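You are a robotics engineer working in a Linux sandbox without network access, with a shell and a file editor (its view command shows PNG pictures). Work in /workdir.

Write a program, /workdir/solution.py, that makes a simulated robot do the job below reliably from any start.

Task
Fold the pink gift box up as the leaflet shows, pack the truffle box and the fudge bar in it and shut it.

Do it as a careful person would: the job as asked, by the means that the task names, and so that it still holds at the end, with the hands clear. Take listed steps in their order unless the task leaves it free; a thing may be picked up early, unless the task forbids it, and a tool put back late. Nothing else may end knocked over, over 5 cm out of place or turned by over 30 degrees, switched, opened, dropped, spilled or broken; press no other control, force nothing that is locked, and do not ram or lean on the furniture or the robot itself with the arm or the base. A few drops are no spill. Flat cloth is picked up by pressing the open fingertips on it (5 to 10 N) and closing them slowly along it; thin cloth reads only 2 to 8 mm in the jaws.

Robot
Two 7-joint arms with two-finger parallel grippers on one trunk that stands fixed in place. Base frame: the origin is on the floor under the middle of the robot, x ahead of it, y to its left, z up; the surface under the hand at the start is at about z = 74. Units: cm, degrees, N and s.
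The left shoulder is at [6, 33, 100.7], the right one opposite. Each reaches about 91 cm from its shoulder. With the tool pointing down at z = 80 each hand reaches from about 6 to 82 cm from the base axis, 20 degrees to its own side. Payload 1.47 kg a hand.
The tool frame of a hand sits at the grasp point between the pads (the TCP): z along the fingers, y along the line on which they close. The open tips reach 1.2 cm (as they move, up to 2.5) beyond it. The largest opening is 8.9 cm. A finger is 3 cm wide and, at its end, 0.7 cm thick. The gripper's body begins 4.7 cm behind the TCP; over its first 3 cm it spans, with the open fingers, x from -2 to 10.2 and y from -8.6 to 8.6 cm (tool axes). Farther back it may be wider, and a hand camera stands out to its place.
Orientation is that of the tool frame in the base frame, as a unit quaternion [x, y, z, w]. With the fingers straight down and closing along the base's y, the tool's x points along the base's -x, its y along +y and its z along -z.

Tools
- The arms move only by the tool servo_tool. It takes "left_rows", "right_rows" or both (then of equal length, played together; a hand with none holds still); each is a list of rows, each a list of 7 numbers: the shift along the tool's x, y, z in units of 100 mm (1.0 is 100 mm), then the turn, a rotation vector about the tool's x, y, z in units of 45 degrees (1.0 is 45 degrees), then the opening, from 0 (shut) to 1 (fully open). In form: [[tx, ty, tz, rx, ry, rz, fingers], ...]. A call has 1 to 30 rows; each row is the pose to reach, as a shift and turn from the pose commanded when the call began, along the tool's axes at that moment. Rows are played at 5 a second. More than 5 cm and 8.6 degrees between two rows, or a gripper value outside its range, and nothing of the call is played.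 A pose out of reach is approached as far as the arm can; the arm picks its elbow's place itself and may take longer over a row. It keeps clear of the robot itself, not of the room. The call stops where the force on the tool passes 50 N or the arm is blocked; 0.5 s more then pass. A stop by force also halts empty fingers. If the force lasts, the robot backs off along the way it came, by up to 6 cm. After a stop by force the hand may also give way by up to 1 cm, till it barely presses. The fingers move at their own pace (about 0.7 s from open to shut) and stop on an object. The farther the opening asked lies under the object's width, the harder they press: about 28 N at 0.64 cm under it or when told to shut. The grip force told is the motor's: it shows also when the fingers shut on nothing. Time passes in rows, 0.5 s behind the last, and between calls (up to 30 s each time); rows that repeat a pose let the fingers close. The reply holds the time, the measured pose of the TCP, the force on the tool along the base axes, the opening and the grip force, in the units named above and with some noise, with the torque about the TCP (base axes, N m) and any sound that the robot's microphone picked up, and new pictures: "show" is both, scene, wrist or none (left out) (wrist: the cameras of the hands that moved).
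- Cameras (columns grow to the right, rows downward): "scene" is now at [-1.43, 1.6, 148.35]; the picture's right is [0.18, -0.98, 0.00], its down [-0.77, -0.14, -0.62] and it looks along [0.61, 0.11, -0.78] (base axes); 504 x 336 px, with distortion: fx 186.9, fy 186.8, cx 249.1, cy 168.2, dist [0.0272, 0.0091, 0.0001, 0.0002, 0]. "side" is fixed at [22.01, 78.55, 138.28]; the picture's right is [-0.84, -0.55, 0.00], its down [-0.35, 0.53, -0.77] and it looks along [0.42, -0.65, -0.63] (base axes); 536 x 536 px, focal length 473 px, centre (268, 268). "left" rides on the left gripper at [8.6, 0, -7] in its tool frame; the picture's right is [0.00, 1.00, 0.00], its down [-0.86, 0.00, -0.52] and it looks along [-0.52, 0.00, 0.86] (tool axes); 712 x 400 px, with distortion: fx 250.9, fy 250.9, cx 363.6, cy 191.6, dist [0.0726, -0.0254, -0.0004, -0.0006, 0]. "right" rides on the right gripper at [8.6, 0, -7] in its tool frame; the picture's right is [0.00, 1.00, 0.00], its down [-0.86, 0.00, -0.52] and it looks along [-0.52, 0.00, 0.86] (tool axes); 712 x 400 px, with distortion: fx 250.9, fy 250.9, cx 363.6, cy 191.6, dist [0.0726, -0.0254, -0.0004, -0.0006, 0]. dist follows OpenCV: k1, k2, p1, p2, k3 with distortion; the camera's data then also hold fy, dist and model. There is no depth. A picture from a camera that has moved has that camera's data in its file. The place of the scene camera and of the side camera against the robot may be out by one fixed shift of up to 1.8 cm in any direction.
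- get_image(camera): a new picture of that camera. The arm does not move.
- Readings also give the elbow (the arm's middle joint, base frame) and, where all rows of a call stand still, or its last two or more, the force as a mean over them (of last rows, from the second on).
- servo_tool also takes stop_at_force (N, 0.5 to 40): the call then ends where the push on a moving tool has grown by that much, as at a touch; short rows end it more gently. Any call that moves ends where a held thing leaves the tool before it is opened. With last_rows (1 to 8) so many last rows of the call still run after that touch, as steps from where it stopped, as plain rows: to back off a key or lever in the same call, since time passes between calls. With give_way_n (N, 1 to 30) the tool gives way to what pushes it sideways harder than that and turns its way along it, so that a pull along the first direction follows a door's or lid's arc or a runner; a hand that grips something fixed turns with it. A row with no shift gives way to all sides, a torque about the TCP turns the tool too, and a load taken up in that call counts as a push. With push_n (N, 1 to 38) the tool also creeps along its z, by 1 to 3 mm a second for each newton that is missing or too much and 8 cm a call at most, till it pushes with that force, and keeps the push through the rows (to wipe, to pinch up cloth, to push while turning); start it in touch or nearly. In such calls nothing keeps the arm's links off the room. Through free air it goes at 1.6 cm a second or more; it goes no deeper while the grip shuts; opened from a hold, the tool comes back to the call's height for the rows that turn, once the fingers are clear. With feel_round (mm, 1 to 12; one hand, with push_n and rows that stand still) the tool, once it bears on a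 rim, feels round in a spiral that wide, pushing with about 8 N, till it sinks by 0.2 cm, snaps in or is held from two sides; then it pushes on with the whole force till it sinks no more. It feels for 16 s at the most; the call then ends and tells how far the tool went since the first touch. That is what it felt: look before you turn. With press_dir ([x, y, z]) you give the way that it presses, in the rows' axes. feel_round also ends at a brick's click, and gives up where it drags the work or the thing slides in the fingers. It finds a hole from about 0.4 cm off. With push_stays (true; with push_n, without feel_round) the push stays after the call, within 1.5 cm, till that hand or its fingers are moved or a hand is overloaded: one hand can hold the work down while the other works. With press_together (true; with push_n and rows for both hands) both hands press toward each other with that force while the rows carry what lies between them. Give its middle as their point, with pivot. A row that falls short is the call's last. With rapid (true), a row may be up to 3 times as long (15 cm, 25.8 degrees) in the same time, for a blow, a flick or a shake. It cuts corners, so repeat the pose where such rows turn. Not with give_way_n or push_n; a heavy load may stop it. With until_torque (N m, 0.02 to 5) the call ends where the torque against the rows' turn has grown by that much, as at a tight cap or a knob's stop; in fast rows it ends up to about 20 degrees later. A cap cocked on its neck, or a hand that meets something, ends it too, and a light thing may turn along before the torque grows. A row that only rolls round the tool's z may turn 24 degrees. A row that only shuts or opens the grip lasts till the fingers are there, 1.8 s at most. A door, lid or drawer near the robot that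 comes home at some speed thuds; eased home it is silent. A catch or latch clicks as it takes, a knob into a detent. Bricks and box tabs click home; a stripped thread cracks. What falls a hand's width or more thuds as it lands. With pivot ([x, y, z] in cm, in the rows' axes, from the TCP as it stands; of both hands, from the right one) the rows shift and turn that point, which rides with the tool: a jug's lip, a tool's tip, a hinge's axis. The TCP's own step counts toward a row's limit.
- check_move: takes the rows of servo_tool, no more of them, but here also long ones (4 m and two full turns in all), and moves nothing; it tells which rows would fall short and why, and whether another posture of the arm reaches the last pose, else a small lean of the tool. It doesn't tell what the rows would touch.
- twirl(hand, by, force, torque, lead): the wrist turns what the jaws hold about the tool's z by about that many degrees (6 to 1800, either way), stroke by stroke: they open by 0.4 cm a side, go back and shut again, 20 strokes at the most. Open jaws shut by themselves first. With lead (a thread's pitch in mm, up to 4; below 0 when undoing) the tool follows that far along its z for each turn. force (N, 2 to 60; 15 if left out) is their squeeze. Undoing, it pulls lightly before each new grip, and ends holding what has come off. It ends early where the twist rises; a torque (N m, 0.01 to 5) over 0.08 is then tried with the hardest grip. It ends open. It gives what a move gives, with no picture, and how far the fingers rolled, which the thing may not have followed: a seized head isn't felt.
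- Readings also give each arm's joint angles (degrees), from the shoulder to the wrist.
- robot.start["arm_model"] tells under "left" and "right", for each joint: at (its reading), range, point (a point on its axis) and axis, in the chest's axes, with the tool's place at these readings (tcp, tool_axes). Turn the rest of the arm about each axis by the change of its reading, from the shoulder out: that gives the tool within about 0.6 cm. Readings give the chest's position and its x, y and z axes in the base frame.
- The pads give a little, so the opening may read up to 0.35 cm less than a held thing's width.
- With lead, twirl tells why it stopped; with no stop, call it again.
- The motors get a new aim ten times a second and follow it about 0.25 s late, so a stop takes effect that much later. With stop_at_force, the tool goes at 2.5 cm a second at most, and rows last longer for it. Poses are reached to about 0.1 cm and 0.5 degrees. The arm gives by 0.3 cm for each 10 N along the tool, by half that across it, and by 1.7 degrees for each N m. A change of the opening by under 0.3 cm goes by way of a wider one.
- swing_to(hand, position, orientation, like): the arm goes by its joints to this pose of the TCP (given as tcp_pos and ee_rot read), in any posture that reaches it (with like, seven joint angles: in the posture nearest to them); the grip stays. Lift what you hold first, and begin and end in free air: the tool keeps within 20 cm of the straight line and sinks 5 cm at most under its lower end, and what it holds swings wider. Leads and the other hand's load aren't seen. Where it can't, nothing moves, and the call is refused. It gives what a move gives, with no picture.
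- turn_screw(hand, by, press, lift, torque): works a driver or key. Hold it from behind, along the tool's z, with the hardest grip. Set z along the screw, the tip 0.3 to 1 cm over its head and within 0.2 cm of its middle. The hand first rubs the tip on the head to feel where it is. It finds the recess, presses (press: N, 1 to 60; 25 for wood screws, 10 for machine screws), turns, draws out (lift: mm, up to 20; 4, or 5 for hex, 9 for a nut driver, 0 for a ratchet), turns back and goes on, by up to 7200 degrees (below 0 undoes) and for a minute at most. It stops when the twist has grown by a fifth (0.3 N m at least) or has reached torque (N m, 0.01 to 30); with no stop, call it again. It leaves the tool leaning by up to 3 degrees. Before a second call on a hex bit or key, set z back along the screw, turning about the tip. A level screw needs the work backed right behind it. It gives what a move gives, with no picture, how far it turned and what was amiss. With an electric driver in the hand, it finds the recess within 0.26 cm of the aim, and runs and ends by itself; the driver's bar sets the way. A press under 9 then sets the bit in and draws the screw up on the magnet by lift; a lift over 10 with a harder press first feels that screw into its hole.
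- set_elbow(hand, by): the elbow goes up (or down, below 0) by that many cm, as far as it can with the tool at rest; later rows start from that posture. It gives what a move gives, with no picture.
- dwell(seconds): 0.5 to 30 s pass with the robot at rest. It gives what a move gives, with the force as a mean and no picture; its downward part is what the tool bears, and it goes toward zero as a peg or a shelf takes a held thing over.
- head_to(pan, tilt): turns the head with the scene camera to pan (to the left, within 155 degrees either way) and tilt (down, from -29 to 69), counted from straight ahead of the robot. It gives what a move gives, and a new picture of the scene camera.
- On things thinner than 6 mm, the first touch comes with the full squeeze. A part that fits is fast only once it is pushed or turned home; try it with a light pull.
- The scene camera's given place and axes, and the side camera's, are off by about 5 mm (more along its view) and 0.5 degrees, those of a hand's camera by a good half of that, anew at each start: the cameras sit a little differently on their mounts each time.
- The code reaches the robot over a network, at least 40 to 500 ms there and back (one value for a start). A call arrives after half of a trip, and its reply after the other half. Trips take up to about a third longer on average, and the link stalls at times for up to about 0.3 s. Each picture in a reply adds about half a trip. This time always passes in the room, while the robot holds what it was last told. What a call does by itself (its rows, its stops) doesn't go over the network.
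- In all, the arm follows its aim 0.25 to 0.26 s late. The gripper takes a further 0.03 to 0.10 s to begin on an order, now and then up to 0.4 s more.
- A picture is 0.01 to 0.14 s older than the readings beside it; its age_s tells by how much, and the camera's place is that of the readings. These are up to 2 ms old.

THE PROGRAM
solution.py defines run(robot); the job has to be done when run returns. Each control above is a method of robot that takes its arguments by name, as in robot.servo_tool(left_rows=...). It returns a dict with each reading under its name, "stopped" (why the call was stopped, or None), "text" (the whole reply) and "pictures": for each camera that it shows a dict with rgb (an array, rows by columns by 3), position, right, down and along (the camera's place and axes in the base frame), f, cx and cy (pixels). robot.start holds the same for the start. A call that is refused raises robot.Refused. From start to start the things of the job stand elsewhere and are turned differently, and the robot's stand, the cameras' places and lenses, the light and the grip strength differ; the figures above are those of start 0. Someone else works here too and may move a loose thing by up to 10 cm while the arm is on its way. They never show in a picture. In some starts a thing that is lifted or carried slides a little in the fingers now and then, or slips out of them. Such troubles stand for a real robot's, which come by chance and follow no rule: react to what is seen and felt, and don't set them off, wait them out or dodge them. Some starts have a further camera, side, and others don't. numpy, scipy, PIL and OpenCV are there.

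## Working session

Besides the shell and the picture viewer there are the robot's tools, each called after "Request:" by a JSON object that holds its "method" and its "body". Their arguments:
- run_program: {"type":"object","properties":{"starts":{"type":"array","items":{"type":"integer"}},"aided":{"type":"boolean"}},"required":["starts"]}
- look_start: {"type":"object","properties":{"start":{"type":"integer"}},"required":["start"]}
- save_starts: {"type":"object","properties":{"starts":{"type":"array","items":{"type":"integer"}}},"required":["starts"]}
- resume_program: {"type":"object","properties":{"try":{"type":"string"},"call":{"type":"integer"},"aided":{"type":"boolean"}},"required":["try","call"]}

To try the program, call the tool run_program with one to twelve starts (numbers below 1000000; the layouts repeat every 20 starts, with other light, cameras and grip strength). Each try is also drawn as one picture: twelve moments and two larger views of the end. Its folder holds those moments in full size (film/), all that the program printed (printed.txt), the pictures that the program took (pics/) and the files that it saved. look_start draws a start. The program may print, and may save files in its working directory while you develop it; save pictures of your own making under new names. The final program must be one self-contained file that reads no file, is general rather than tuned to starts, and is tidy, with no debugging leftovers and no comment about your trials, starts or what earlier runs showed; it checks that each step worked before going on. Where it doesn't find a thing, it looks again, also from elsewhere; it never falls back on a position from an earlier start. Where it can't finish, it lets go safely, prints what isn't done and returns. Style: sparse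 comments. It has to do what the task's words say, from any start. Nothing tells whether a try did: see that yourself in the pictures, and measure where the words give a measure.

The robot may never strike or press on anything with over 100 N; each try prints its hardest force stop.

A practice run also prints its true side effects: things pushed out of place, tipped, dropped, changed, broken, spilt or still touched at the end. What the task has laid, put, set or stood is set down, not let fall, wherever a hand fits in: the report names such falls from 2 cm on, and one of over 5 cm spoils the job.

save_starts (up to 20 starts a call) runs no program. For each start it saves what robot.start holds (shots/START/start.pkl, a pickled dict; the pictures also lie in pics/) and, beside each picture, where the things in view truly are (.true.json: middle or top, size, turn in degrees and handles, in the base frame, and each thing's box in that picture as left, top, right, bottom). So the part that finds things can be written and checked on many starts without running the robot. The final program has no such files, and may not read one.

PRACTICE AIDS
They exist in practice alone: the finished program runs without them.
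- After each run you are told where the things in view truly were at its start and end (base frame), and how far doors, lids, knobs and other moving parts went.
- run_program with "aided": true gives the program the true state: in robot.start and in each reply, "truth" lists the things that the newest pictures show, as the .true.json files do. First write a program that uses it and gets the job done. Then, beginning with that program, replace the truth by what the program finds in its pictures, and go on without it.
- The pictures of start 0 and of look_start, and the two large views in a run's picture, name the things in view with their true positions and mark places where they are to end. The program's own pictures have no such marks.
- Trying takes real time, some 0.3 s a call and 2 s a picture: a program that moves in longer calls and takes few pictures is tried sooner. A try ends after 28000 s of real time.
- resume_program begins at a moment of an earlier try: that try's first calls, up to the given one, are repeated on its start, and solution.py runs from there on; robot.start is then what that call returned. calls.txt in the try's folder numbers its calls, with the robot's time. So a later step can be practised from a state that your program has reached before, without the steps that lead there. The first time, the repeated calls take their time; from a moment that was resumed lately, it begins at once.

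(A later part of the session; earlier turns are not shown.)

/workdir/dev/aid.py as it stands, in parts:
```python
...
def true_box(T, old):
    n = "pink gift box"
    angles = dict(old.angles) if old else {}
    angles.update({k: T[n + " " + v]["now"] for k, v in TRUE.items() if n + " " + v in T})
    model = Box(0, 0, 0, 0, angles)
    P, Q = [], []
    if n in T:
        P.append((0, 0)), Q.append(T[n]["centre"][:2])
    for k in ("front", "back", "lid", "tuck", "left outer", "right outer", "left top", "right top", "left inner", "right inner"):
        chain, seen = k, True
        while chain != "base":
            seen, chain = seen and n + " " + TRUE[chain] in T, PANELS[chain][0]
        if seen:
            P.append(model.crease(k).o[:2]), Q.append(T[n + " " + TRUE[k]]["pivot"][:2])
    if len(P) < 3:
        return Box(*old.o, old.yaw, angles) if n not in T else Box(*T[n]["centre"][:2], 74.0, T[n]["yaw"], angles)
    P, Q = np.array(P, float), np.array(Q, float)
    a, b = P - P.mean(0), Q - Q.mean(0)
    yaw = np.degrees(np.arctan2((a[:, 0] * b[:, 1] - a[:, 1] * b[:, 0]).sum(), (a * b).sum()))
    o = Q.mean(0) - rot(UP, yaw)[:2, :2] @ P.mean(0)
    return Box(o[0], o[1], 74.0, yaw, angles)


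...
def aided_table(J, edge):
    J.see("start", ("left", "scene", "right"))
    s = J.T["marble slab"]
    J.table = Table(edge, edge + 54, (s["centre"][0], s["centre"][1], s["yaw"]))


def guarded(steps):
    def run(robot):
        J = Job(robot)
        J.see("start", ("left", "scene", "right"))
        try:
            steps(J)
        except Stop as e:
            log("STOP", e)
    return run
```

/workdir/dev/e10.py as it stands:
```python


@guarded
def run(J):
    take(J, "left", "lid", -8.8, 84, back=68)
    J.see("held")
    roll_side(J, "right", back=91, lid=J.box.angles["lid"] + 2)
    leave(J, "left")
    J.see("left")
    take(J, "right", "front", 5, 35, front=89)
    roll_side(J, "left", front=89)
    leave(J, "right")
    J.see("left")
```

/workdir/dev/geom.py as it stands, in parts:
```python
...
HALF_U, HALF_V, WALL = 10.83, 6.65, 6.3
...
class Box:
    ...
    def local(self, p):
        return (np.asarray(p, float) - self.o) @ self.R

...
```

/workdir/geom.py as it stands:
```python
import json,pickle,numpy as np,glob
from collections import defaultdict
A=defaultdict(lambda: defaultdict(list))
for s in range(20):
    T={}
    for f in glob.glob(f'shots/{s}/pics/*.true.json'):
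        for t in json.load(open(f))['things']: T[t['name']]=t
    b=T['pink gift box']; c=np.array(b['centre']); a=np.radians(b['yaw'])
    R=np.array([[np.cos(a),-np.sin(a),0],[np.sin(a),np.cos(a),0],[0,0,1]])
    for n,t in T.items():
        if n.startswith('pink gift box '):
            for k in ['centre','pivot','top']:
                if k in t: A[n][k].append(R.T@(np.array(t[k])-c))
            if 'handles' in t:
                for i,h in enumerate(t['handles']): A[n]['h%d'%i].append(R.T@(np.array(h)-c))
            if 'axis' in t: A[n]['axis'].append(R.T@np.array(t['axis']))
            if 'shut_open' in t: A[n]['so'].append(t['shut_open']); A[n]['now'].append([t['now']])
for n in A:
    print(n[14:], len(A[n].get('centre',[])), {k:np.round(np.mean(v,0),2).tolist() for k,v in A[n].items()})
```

Request:
{"method": "resume_program", "body": {"try": "024_start7", "call": 208, "aided": true}}

```text
start 7: the program ran to its end; ended at 312 s after 4 calls; force stops 0; side effects: none; picture: runs/025_start7/film.png
truly, at the start (base frame, cm): pink gift box middle [48.2, 17.1, 74.1], turned -87.0 degrees; truffle box middle [61.8, -11.3, 76.1], turned 131.0 degrees; pink gift box inside top [48.6, 17.2, 74.3], turned -87.0 degrees; fudge bar middle [54.0, -19.0, 76.1], turned 138.0 degrees; pink gift box left front ear middle [37.7, 30.0, 74.1], turned to -0.0 degrees (shut 90.0, open 0.0); pink gift box left outer wall middle [47.4, 31.1, 74.1], turned to 0.0 degrees (shut 90.0, open 0.0); pink gift box right inner wall middle [49.5, -3.7, 74.1], turned to 0.0 degrees (shut 90.0, open 0.0); pink gift box left wall top middle [47.2, 34.6, 74.1], turned to 0.0 degrees (shut 90.0, open 0.0); marble slab middle [57.9, -15.2, 74.6], turned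 135.0 degrees; pink gift box front wall middle [38.4, 16.6, 74.1], turned to 0.0 degrees (shut 90.0, open 0.0); pink gift box left inner wall middle [47.0, 38.0, 74.1], turned to 0.0 degrees (shut 90.0, open 0.0); pink gift box right wall top middle [49.3, -0.3, 74.1], turned to 0.0 degrees (shut 90.0, open 0.0); pink gift box left back ear middle [57.1, 31.2, 74.1], turned to 0.0 degrees (shut 90.0, open 0.0); pink gift box right front ear middle [39.4, 3.1, 74.1], turned to -0.0 degrees (shut 90.0, open 0.0); pink gift box right outer wall middle [49.0, 3.2, 74.1], turned to 0.0 degrees (shut 90.0, open 0.0); pink gift box back wall middle [58.0, 17.7, 74.1], turned to -0.0 degrees (shut 90.0, open 0.0)
truly, at the end (base frame, cm): pink gift box middle [47.4, 26.8, 74.1], turned -91.0 degrees; truffle box middle [61.8, -11.3, 76.1], turned 131.0 degrees; pink gift box inside top [47.8, 26.8, 74.3], turned -91.0 degrees; fudge bar middle [54.0, -19.0, 76.1], turned 138.0 degrees; pink gift box left lid wing middle [60.9, 38.7, 85.2], turned to 0.2 degrees (shut 90.0, open 0.0); pink gift box left inner wall middle [47.6, 44.7, 81.3], turned to 1.3 degrees (shut 90.0, open 0.0); pink gift box left back ear middle [53.3, 38.1, 78.2], turned to 72.8 degrees (shut 90.0, open 0.0); pink gift box left wall top middle [47.5, 42.4, 78.8], turned to 1.3 degrees (shut 90.0, open 0.0); pink gift box left outer wall middle [47.5, 39.9, 76.4], turned to 44.2 degrees (shut 90.0, open 0.0); pink gift box right inner wall middle [47.2, 8.9, 81.4], turned to 1.4 degrees (shut 90.0, open 0.0); pink gift box right wall top middle [47.3, 11.2, 78.8], turned to 1.3 degrees (shut 90.0, open 0.0); pink gift box left front ear middle [43.4, 37.4, 77.5], turned to 87.1 degrees (shut 90.0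, open 0.0); pink gift box lid middle [60.7, 26.6, 85.1], turned to -0.1 degrees (shut 90.0, open 0.0); pink gift box right outer wall middle [47.3, 13.7, 76.4], turned to 44.7 degrees (shut 90.0, open 0.0); pink gift box right front ear middle [43.2, 16.2, 77.5], turned to 87.2 degrees (shut 90.0, open 0.0); pink gift box back wall middle [55.7, 26.7, 76.9], turned to 58.9 degrees (shut 90.0, open 0.0)
truly, parts that move: pink gift box left front ear turns from 90 (shut) to 0 (open) degrees: -0 at the start, -68.1 to 163.4 on the way, 87.1 at the end; pink gift box left outer wall turns from 90 (shut) to 0 (open) degrees: 0 at the start, -0.3 to 89.8 on the way, 44.2 at the end; pink gift box right inner wall turns from 90 (shut) to 0 (open) degrees: 0 at the start, 0 to 7.1 on the way, 1.4 at the end; pink gift box left wall top turns from 90 (shut) to 0 (open) degrees: 0 at the start, -0.3 to 7 on the way, 1.3 at the end; pink gift box front wall turns from 90 (shut) to 0 (open) degrees: 0 at the start, 0 to 158.5 on the way, 82.4 at the end; pink gift box left inner wall turns from 90 (shut) to 0 (open) degrees: 0 at the start, 0 to 6.3 on the way, 1.3 at the end; pink gift box right wall top turns from 90 (shut) to 0 (open) degrees: 0 at the start, 0 to 7.9 on the way, 1.3 at the end; pink gift box left back ear turns from 90 (shut) to 0 (open) degrees: 0 at the start, -2.5 to 135.4 on the way, 72.8 at the end
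```

```bash
cd /workdir/dev; ./lg 1 200
```

```text
== 025_start7/
start [t=310] Lo=44 Lt=1 Li=1 Lfe=87 Lbe=73 Ro=45 Rt=1 Ri=1 Rfe=87 Rbe=71
   ! {'left': 15.1} left hand out of reach, approached as far as the arm can: row 7 (row 7: the arm is stretched; short by 0.7 cm and 2.0 degrees)
STOP the left hand was held up
```

```bash
cd /workdir/dev; python3 - <<'E'
s=open('aid.py').read()
s=s.replace('''    model = Box(0, 0, 0, 0, angles)
''','''    if n + " back wall" not in T and n + " lid" in T and n in T:
        p = Box(*T[n]["centre"][:2], 74.0, T[n]["yaw"]).local(T[n + " lid"]["pivot"])
        angles["back"] = np.degrees(np.arctan2(p[2] - 0.15, p[1] - HALF_V))
    model = Box(0, 0, 0, 0, angles)
''')
s=s.replace('''        J.see("start", ("left", "scene", "right"))
        try:''','''        J.box = Box(47, 27, 74, -90, known)
        J.see("start", ("left", "scene", "right"))
        try:''').replace('''def guarded(steps):
''','''def guarded(steps, known={"front": 85, "back": 60}):
''')
open('aid.py','w').write(s)
E
./build.sh base.py kin.py motion.py geom.py work.py walls.py sides.py table.py aid.py e10.py
```

```text
(no output)
```

Request:
{"method": "resume_program", "body": {"try": "024_start7", "call": 208, "aided": true}}

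```text
start 7: the program ran to its end; ended at 422 s after 109 calls; force stops 0; side effects: none; picture: runs/026_start7/film.png
truly, at the start (base frame, cm): pink gift box middle [48.2, 17.1, 74.1], turned -87.0 degrees; truffle box middle [61.8, -11.3, 76.1], turned 131.0 degrees; pink gift box inside top [48.6, 17.2, 74.3], turned -87.0 degrees; fudge bar middle [54.0, -19.0, 76.1], turned 138.0 degrees; pink gift box left front ear middle [37.7, 30.0, 74.1], turned to -0.0 degrees (shut 90.0, open 0.0); pink gift box left outer wall middle [47.4, 31.1, 74.1], turned to 0.0 degrees (shut 90.0, open 0.0); pink gift box right inner wall middle [49.5, -3.7, 74.1], turned to 0.0 degrees (shut 90.0, open 0.0); pink gift box left wall top middle [47.2, 34.6, 74.1], turned to 0.0 degrees (shut 90.0, open 0.0); marble slab middle [57.9, -15.2, 74.6], turned 135.0 degrees; pink gift box front wall middle [38.4, 16.6, 74.1], turned to 0.0 degrees (shut 90.0, open 0.0); pink gift box left inner wall middle [47.0, 38.0, 74.1], turned to 0.0 degrees (shut 90.0, open 0.0); pink gift box right wall top middle [49.3, -0.3, 74.1], turned to 0.0 degrees (shut 90.0, open 0.0); pink gift box left back ear middle [57.1, 31.2, 74.1], turned to 0.0 degrees (shut 90.0, open 0.0); pink gift box right front ear middle [39.4, 3.1, 74.1], turned to -0.0 degrees (shut 90.0, open 0.0); pink gift box right outer wall middle [49.0, 3.2, 74.1], turned to 0.0 degrees (shut 90.0, open 0.0); pink gift box back wall middle [58.0, 17.7, 74.1], turned to -0.0 degrees (shut 90.0, open 0.0)
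truly, at the end (base frame, cm): pink gift box middle [46.2, 27.6, 74.1], turned -91.0 degrees; truffle box middle [61.8, -11.3, 76.1], turned 131.0 degrees; pink gift box inside top [46.6, 27.6, 74.3], turned -91.0 degrees; fudge bar middle [54.0, -19.0, 76.1], turned 138.0 degrees; pink gift box right lid wing middle [54.0, 15.4, 87.0], turned to 0.2 degrees (shut 90.0, open 0.0); pink gift box left lid wing middle [54.3, 39.5, 87.0], turned to 1.3 degrees (shut 90.0, open 0.0); pink gift box left wall top middle [46.3, 38.1, 80.5], turned to 75.6 degrees (shut 90.0, open 0.0); pink gift box right wall top middle [46.0, 17.1, 80.5], turned to 77.5 degrees (shut 90.0, open 0.0); pink gift box left front ear middle [42.6, 38.1, 77.2], turned to 89.6 degrees (shut 90.0, open 0.0); pink gift box left outer wall middle [46.3, 38.4, 77.3], turned to 89.7 degrees (shut 90.0, open 0.0); pink gift box right front ear middle [42.3, 17.1, 77.2], turned to 89.6 degrees (shut 90.0, open 0.0); pink gift box right outer wall middle [46.0, 16.7, 77.3], turned to 89.7 degrees (shut 90.0, open 0.0); pink gift box left inner wall middle [46.3, 37.7, 77.5], turned to 103.6 degrees (shut 90.0, open 0.0); pink gift box right inner wall middle [46.0, 17.4, 77.5], turned to 101.7 degrees (shut 90.0, open 0.0); pink gift box left back ear middle [50.3, 38.0, 77.5], turned to 89.6 degrees (shut 90.0, open 0.0); pink gift box right back ear middle [50.0, 17.0, 77.5], turned to 89.6 degrees (shut 90.0, open 0.0)
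truly, parts that move: pink gift box left front ear turns from 90 (shut) to 0 (open) degrees: -0 at the start, -0 to 90 on the way, 89.6 at the end; pink gift box left outer wall turns from 90 (shut) to 0 (open) degrees: 0 at the start, 0 to 90.4 on the way, 89.7 at the end; pink gift box right inner wall turns from 90 (shut) to 0 (open) degrees: 0 at the start, 0 to 109.9 on the way, 101.7 at the end; pink gift box left wall top turns from 90 (shut) to 0 (open) degrees: 0 at the start, 0 to 95.2 on the way, 75.6 at the end; pink gift box front wall turns from 90 (shut) to 0 (open) degrees: 0 at the start, 0 to 89.2 on the way, 89 at the end; pink gift box left inner wall turns from 90 (shut) to 0 (open) degrees: 0 at the start, 0 to 110.4 on the way, 103.6 at the end; pink gift box right wall top turns from 90 (shut) to 0 (open) degrees: 0 at the start, 0 to 98.3 on the way, 77.5 at the end; pink gift box left back ear turns from 90 (shut) to 0 (open) degrees: 0 at the start, 0 to 90 on the way, 89.6 at the end
```

```bash
cd /workdir/dev; ./lg 1 200
```

```text
== 026_start7/
start [t=310] Lo=44 Lt=1 Li=1 Lfe=87 Lbe=73 Ro=45 Rt=1 Ri=1 Rfe=87 Rbe=71 moved [0.2, 0.4] -0.4
took left 0.26 [-0.1  0.5  1.2]
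held [t=317] back=66 lid=2
lifted [t=323] Ro=91 Rt=8 Ri=7 Rfe=92 Rbe=92 moved [-0.3, -0.2] -1.1 f[1.2, -0.3, -0.2]
rolled 18 w5.19 [t=334] front=84 back=89 Lbe=85 Rt=70 Ri=28 Rfe=90 Rbe=90 lid=6 moved [-0.4, -0.4] -1.7 f[3.1, -0.8, 3.3]
rolled 24 w3.35 [t=337] front=86 Rt=96 Ri=47 moved [-0.2, -0.1] -1.0 f[2.3, 0.7, 3.9]
rolled 26 w2.49 [t=339] Rt=98 Ri=57 f[3.8, 2.4, 5.1]
rolled 28 w2.05 [t=340] Rt=92 Ri=71 f[2.1, 1.4, 3.4]
rolled 30 w1.95 [t=342] Rt=90 Ri=74 moved [0.1, -0.2] -0.5 f[-0.1, 2.3, 1.0]
pinched 1.79 [t=344] Lbe=83 Rt=83 Ri=84 moved [0.1, -0.2] -0.2 f[0.7, 2.0, 0.5]
pinched 1.77 [t=346] Ri=85 moved [0.0, -0.1] -0.5 f[0.7, 2.1, 0.3]
pinched 0.94 [t=347] Rt=70 Ri=110 moved [-0.3, -0.2] -0.6 f[1.8, 1.4, 0.5]
pinched 0.94 [t=349]  moved [-0.1, -0.1] -0.4 f[4.9, 1.6, 5.1]
pinched 0.96 [t=351]  f[7.4, 0.7, 11.1]
pinched 1.67 [t=353] Rt=75 Ri=104 moved [0.1, 0.1] 1.1 f[2.8, 0.6, 1.6]
   reposture right [143.  51. -98. 131.  35.  39.  34.]
right rolled [t=363] Lo=39 Lw=1 Rt=76 moved [0.5, 0.7] 3.2
left [t=367] Ri=103 moved [0.1, -0.4] 1.6
took right 0.29 [-0.1 -0.1  0.1]
lifted [t=381] Lo=90 Lt=10 Li=8 Lfe=90 Lbe=90 f[-1.5, 0.5, -0.3]
rolled 18 w4.82 [t=390] Lt=83 Li=13 moved [0.1, 0.1] -0.5 f[-6.4, 0.3, 4.9]
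rolled 24 w3.38 [t=393] Lt=93 Li=48 f[-5.2, -0.2, 5.8]
rolled 26 w2.51 [t=395] Lt=95 Li=60 f[-4.4, -0.0, 5.4]
rolled 28 w2.08 [t=396] Lt=93 Li=69 f[-4.2, -0.4, 5.7]
rolled 30 w2.05 [t=398] Lt=91 Li=71 f[-2.5, -0.4, 4.5]
pinched 1.99 [t=400] Lt=90 Li=74 f[-2.0, 0.8, 0.5]
pinched 1.82 [t=402] Lt=85 Li=81 moved [-0.1, -0.1] 0.3 tilt 1 f[0.4, 0.3, 0.3]
pinched 0.91 [t=405] Lo=90 Lt=70 Li=110 moved [0.2, -0.0] 0.3 f[-0.8, 0.9, 0.2]
pinched 0.91 [t=407]  f[-6.4, -3.5, 13.8]
pinched 0.91 [t=409]  f[-7.1, -5.1, 20.9]
pinched 1.62 [t=411] Lt=75 Li=104 f[-0.9, -0.1, -0.3]
   reposture left [-36. -25.   1. 153.  44.  30. -70.]
left rolled [t=418] back=84 lid=0
left [t=422] 
```

```bash
cd /workdir/dev; ls; wc -l *.py
```

```text
aid.py
base.py
box.py
build.sh
clear.py
e1.py
e10.py
e2.py
e3.py
e4.py
e5.py
e6.py
e7.py
e8.py
e9.py
geom.py
hold.py
kin.py
lg
motion.py
pic.py
sides.py
t1.py
table.py
tools.py
walls.py
work.py
  102 aid.py
   61 base.py
   19 box.py
   62 clear.py
   28 e1.py
   13 e10.py
   36 e2.py
   34 e3.py
   47 e4.py
   70 e5.py
   59 e6.py
   20 e7.py
   19 e8.py
   40 e9.py
  130 geom.py
   29 hold.py
   49 kin.py
  114 motion.py
   17 pic.py
  154 sides.py
    5 t1.py
   20 table.py
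   25 tools.py
  115 walls.py
   99 work.py
 1367 total
```

```bash
cd /workdir/dev; cat base.py kin.py motion.py geom.py
```

```text
import re
from itertools import product
import numpy as np
import cv2
from scipy.spatial.transform import Rotation as Rot

HANDS = ("left", "right")
MAX_OPEN = 8.9
UP = np.array([0.0, 0.0, 1.0])


def unit(v):
    v = np.asarray(v, float)
    return v / np.linalg.norm(v)


def rot(axis, deg):
    return Rot.from_rotvec(unit(axis) * np.radians(deg)).as_matrix()


def frame(z, x=None, y=None):
    z = unit(z)
    if x is not None:
        x = unit(np.asarray(x, float) - z * np.dot(x, z))
        return np.column_stack([x, np.cross(z, x), z])
    y = unit(np.asarray(y, float) - z * np.dot(y, z))
    return np.column_stack([np.cross(y, z), y, z])


def angle_between(Ra, Rb):
    return np.degrees(np.linalg.norm(Rot.from_matrix(Ra.T @ Rb).as_rotvec()))


class Camera:
    def __init__(self, pic):
        self.rgb = pic.get("rgb")
        self.pos = np.array(pic["position"], float)
        self.R = np.column_stack([pic["right"], pic["down"], pic["along"]]).astype(float)
        self.K = np.array([[pic["f"], 0, pic["cx"]], [0, pic.get("fy", pic["f"]), pic["cy"]], [0, 0, 1.0]])
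        self.dist = np.array(pic.get("dist", np.zeros(5)), float)

    def project(self, pts):
        q = (np.asarray(pts, float) - self.pos) @ self.R
        depth = q[..., 2]
        x, y = q[..., 0] / np.maximum(depth, 1e-3), q[..., 1] / np.maximum(depth, 1e-3)
        r2 = np.minimum(x * x + y * y, 3.2)
        k1, k2, p1, p2, k3 = self.dist
        g = 1 + r2 * (k1 + r2 * (k2 + r2 * k3))
        xd = x * g + 2 * p1 * x * y + p2 * (r2 + 2 * x * x)
        yd = y * g + p1 * (r2 + 2 * y * y) + 2 * p2 * x * y
        uv = np.stack([self.K[0, 0] * xd + self.K[0, 2], self.K[1, 1] * yd + self.K[1, 2]], -1)
        return np.where(depth[..., None] > 1.0, uv, -1e4)

    def rays(self, uv):
        uv = np.asarray(uv, float).reshape(-1, 1, 2)
        n = cv2.undistortPoints(uv, self.K, self.dist).reshape(-1, 2)
        return np.column_stack([n, np.ones(len(n))]) @ self.R.T

    def on_plane(self, uv, z):
        d = self.rays(uv)
        return self.pos + d * ((z - self.pos[2]) / d[:, 2])[:, None]


POSTURE = np.array([0, 0.3, 1.0, 0, 0.3, 0, 0])


class Chain:
    def __init__(self, start, hand):
        m = start["arm_model"][hand]
        o, C = np.array(start["chest position"], float), np.array(start["chest axes"], float).T
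        self.q0 = np.radians(m["at"])
        self.lo, self.hi = np.radians(m["range"]).T
        self.points = o + np.array(m["point"]) @ C.T
        self.axes = np.array([unit(a) for a in m["axis"]]) @ C.T
        self.tcp = o + C @ np.array(m["tcp"])
        self.tool = Rot.from_matrix(C @ np.array(m["tool_axes"]).T).as_matrix()
        self.shoulder = self.points[0]

    def forward(self, q):
        turns = Rot.from_rotvec(self.axes * (q - self.q0)[:, None]).as_matrix()
        R, t = np.eye(3), np.zeros(3)
        points, axes = np.empty((7, 3)), np.empty((7, 3))
        for i in range(7):
            points[i], axes[i] = R @ self.points[i] + t, R @ self.axes[i]
            R = R @ turns[i]
            t = points[i] - R @ self.points[i]
        p = R @ self.tcp + t
        return p, R @ self.tool, np.vstack([np.cross(axes, p - points).T, axes.T]), points

    def solve(self, pose, q, steps=40):
        q = np.array(q, float)
        mid, half = (self.lo + self.hi) / 2, (self.hi - self.lo) / 2
        scale = np.array([1, 1, 1, 20, 20, 20.0])
        for _ in range(steps):
            p, R, J, _ = self.forward(q)
            err = np.r_[pose.p - p, Rot.from_matrix(pose.R @ R.T).as_rotvec()] * scale
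            J = J * scale[:, None]
            inverse = J.T @ np.linalg.inv(J @ J.T + 0.5 * np.eye(6))
            slope = POSTURE * q + 3 * ((q - mid) / half) ** 9 / half
            step = inverse @ (err * min(1.0, 12 / max(np.linalg.norm(err), 1e-9))) - 0.25 * (slope - np.linalg.pinv(J) @ (J @ slope))
            q = np.clip(q + np.clip(step, -0.4, 0.4), self.lo, self.hi)
        p, R, _, _ = self.forward(q)
        miss = np.linalg.norm(pose.p - p) + angle_between(R, pose.R) / 3
        return q, miss, float(POSTURE @ q ** 2 / 2 + 0.3 * np.sum(((q - mid) / half) ** 10))

    def posture(self, pose):
        d = pose.p - 25 * pose.R[:, 2] - self.shoulder
        first = np.arctan2(d[1], d[0]) * np.sign(self.axes[0][2])
        found = [self.solve(pose, np.r_[first, np.radians([25, 0, 110, 0, 50, roll])]) for roll in (-110, 0, 110)]
        return min(found, key=lambda f: 10 * max(f[1] - 0.1, 0) + f[2])


class Stop(Exception):
    pass


class Pose:
    def __init__(self, p, R, w):
        self.p, self.R, self.w = np.array(p, float), np.array(R, float), float(w)

    def but(self, p=None, R=None, w=None):
        return Pose(self.p if p is None else p, self.R if R is None else R, self.w if w is None else w)

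    def moved(self, d):
        return self.but(p=self.p + np.asarray(d, float))

    def towards(self, other, s):
        turn = Rot.from_matrix(self.R.T @ other.R).as_rotvec()
        return Pose(self.p + s * (other.p - self.p), self.R @ Rot.from_rotvec(s * turn).as_matrix(),
                    self.w + s * (other.w - self.w))


class Arms:
    def __init__(self, robot):
        self.robot = robot
        self.last = robot.start
        self.chain = {h: Chain(with_model(robot.start), h) for h in HANDS}
        self.aim = {}
        for h in HANDS:
            self.aim[h] = self.pose(h)

    def pose(self, h):
        r = self.last
        return Pose(r[h + "_tcp_pos"], Rot.from_quat(r[h + "_ee_rot"]).as_matrix(), r[h + "_gripper_width"])

    def force(self, h):
        return np.array(self.last[h + "_wrist_force"], float)

    def mean_force(self, h):
        return np.array(self.last.get(h + "_mean force", self.force(h)), float)

    def joints(self, h):
        return np.array(self.last[h + "_joint angles"], float)

    def resync(self, h):
        self.aim[h] = self.pose(h).but(w=self.aim[h].w)

    def rows(self, h, poses):
        a = self.aim[h]
        return [[*map(float, a.R.T @ (q.p - a.p) / 10),
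                 *map(float, np.degrees(Rot.from_matrix(a.R.T @ q.R).as_rotvec()) / 45),
                 float(np.clip(q.w / MAX_OPEN, 0, 1))] for q in poses]

    def densify(self, paths, cm, deg):
        n = max(len(v) for v in paths.values())
        paths = {h: list(v) + [v[-1]] * (n - len(v)) for h, v in paths.items()}
        out = {h: [] for h in paths}
        prev = {h: self.aim[h] for h in paths}
        for i in range(n):
            steps = max(max(np.linalg.norm(v[i].p - prev[h].p) / cm, angle_between(prev[h].R, v[i].R) / deg)
                        for h, v in paths.items())
            steps = max(1, int(np.ceil(steps - 1e-6)))
            for h, v in paths.items():
                out[h] += [prev[h].towards(v[i], (k + 1) / steps) for k in range(steps)]
                prev[h] = v[i]
        return out

    def go(self, paths, cm=4.5, deg=8.0, carrying=False, **options):
        """Follow the paths; False where the move was stopped or fell short."""
        dense = self.densify({h: [v] if isinstance(v, Pose) else v for h, v in paths.items()}, cm, deg)
        while len(next(iter(dense.values()))):
            n = min(30, len(next(iter(dense.values()))))
            while n > 1 and any(angle_between(self.aim[h].R, q.R) > 150 for h, v in dense.items() for q in v[:n]):
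                n -= 1
            self.last = self.robot.servo_tool(**{h + "_rows": self.rows(h, v[:n]) for h, v in dense.items()}, **options)
            self.aim.update({h: v[n - 1] for h, v in dense.items()})
            self.trace(dense, 0, n)
            stopped = self.last["stopped"] or ""
            short = [h for h in dense if h + " hand out of reach" in self.last["text"]
                     and np.linalg.norm(self.pose(h).p - self.aim[h].p) + angle_between(self.pose(h).R, self.aim[h].R) / 4 > 1.2]
            for h in dense if stopped else short:
                self.resync(h)
            row = re.search(r"row (\d+)", stopped)
            if "held thing left" in stopped and row and not carrying:
                n = int(row.group(1))
                dense = self.densify({h: v[n:] or v[-1:] for h, v in dense.items()}, cm, deg)
            elif stopped or short:
                return False
            else:
                dense = {h: v[n:] for h, v in dense.items()}
        return True

    def swing(self, h, pose):
        q, miss, cost = self.chain[h].posture(pose)
        if miss > 0.3 or cost > 0.5:
            log("   posture", h, np.round(np.degrees(q)), round(miss, 2), round(cost, 2))
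        try:
            self.last = self.robot.swing_to(hand=h, position=pose.p.tolist(), orientation=Rot.from_matrix(pose.R).as_quat().tolist(),
                                            like=np.degrees(q).tolist())
            self.aim[h] = pose.but(w=self.aim[h].w)
            if self.last["stopped"]:
                log("   swing stopped", self.last["stopped"])
                self.resync(h)
        except self.robot.Refused as e:
            log("   swing refused", h, e)
        self.go({h: [pose] * 2})

    def trace(self, dense, i, j):
        pass

    def look(self, name):
        r = self.robot.get_image(camera=name)
        self.last_pic = r
        return Camera(r["pictures"][name])


# The blank in its own frame: u along the box, v toward the lid, z up from the table.
CARD = 0.3
HALF_U, HALF_V, WALL = 10.83, 6.65, 6.3
EAR_U, ROLL_U, SIDE_END, TAB_END = 10.49, 17.13, 23.9, 24.1
LID_V, LID_U, TUCK_V, TUCK_END = 12.96, 9.68, 25.88, 31.5
SIGN = {"left": -1, "right": 1}


def make_panels():
    """name: (parent, a point on its crease, the way it points when flat, outline)"""
    def rect(u0, u1, v0, v1):
        return [(u0, v0), (u1, v0), (u1, v1), (u0, v1)]

    def both(half):
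        return half + [(-u, v) for u, v in half[::-1]]

    panels = {
        "base": (None, None, None, rect(-HALF_U, HALF_U, -HALF_V, HALF_V)),
        "front": ("base", (0, -HALF_V), (0, -1), both([(EAR_U, -HALF_V), (EAR_U, -LID_V), (1, -LID_V), (0.7, -12.25), (0.05, -11.96)])),
        "back": ("base", (0, HALF_V), (0, 1), rect(-EAR_U, EAR_U, HALF_V, LID_V)),
        "lid": ("back", (0, LID_V), (0, 1), rect(-LID_U, LID_U, LID_V, TUCK_V)),
        "tuck": ("lid", (0, TUCK_V), (0, 1), both([(9.2, TUCK_V), (9.2, 29.3), (8.9, 30.4), (8.1, 31.2), (7, TUCK_END)])),
    }
    ear = [(EAR_U, 6.85), (16.8, 6.85), (16.8, 11.1), (14.2, 12.5), (EAR_U, 12.7)]
    wing = [(LID_U, 13.05), (11, 13.4), (12.5, 14.8), (14, 17), (15, 18.7), (15, 23.2), (LID_U, 25.1)]
    for side, s in SIGN.items():
        parts = {"outer": ("base", HALF_U, 0, rect(HALF_U, ROLL_U, -6.75, 6.75)),
                 "top": (side + " outer", ROLL_U, 0, rect(ROLL_U, 17.8, -6.35, 6.35)),
                 "inner": (side + " top", 17.8, 0, [(17.8, -6.35), (SIDE_END, -6.1), (SIDE_END, 6.1), (17.8, 6.35)]),
                 "front ear": ("front", EAR_U, -HALF_V, [(u, -v) for u, v in ear]),
                 "back ear": ("back", EAR_U, HALF_V, ear),
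                 "wing": ("lid", LID_U, LID_V, wing)}
        for name, (parent, u0, v0, outline) in parts.items():
            panels[side + " " + name] = (parent, (s * u0, v0), (s, 0), [(s * u, v) for u, v in outline])
    return panels


PANELS = make_panels()


def flat(uv, z=CARD / 2):
    uv = np.asarray(uv, float)
    return np.concatenate([uv, np.full(uv.shape[:-1] + (1,), z)], -1)


class Crease:
    def __init__(self, o, out, inward):
        self.o, self.out, self.inward = o, out, inward
        self.axis = np.cross(out, inward)

    def along(self, deg):
        return self.out * np.cos(np.radians(deg)) + self.inward * np.sin(np.radians(deg))

    def at(self, deg, r):
        return self.o + r * self.along(deg)


class Box:
    def __init__(self, x, y, z, yaw, angles=None):
        self.o, self.yaw, self.R = np.array([x, y, z], float), float(yaw), rot(UP, yaw)
        self.angles = dict(angles or {})

    def at(self, p):
        return self.o + np.asarray(p, float) @ self.R.T

    def local(self, p):
        return (np.asarray(p, float) - self.o) @ self.R

    def folded(self, **angles):
        return Box(*self.o, self.yaw, {**self.angles, **angles})

    def placing(self, name):
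        """Rotation and shift that take the flat panel to where it is, in the box's frame."""
        parent, point, out, _ = PANELS[name]
        if parent is None:
            return np.eye(3), np.zeros(3)
        R, t = self.placing(parent)
        turn = rot(np.cross(flat(out, 0), UP), self.angles.get(name, 0.0))
        return R @ turn, t + R @ (flat(point) - turn @ flat(point))

    def crease(self, name, through=None):
        parent, point, out, _ = PANELS[name]
        R, t = self.placing(parent)
        return Crease(R @ flat(point if through is None else through) + t, R @ flat(out, 0), R @ UP)

    def pose(self, local):
        return Pose(self.at(local.p), self.R @ local.R, local.w)


PAD_HALF, PAD_THICK = 1.5, 0.7


def reach(w):
    return float(np.interp(w, [0, 2, 4, 6, 7.5, 8.9], [2.55, 2.53, 2.42, 2.1, 1.75, 1.25]))


def leaning(toward, deg, roll=0.0):
    """Tool pointing down with the hand leaning toward a side, the camera on its upper side."""
    t = unit([toward[0], toward[1], 0])
    return rot(np.cross(UP, t), deg) @ frame(-UP, x=-t) @ rot(UP, roll)


def finger_at(point, R, w=0.0, x=0.0, y=0.0, up=0.0):
    """Pose that puts a point of the fingers, counted from the middle of their ends, at a place."""
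    return Pose(np.asarray(point, float) - R @ [x, y, reach(w) - up], R, w)


def finger_corners(w):
    ends = [(x * PAD_HALF, y * (w / 2 + PAD_THICK), 0.0) for x in (-1, 1) for y in (-1, 1)]
    return np.array(ends + [(x * 1.1, y * (w / 2 + 1.35), -1.0) for x in (-1, 1) for y in (-1, 1)])


def touching(point, normal, R, w=0.0):
    """Pose in which the fingers touch a plane at a point, pressing along its normal."""
    corners = finger_corners(w) @ R.T
    lead = corners @ normal
    weight = np.exp((lead - lead.max()) / 0.25)
    contact = weight @ corners / weight.sum()
    return finger_at(np.asarray(point, float) - contact - normal * (lead.max() - contact @ normal), R, w)


def pushing(crease, deg, r, R, w=0.0):
    normal = crease.along(deg + 90)
    return touching(crease.at(deg, r) - normal * CARD / 2, normal, R, w)


def steps(a, b, most=8.0):
    return np.linspace(a, b, int(np.ceil(abs(b - a) / most)) + 1)
```

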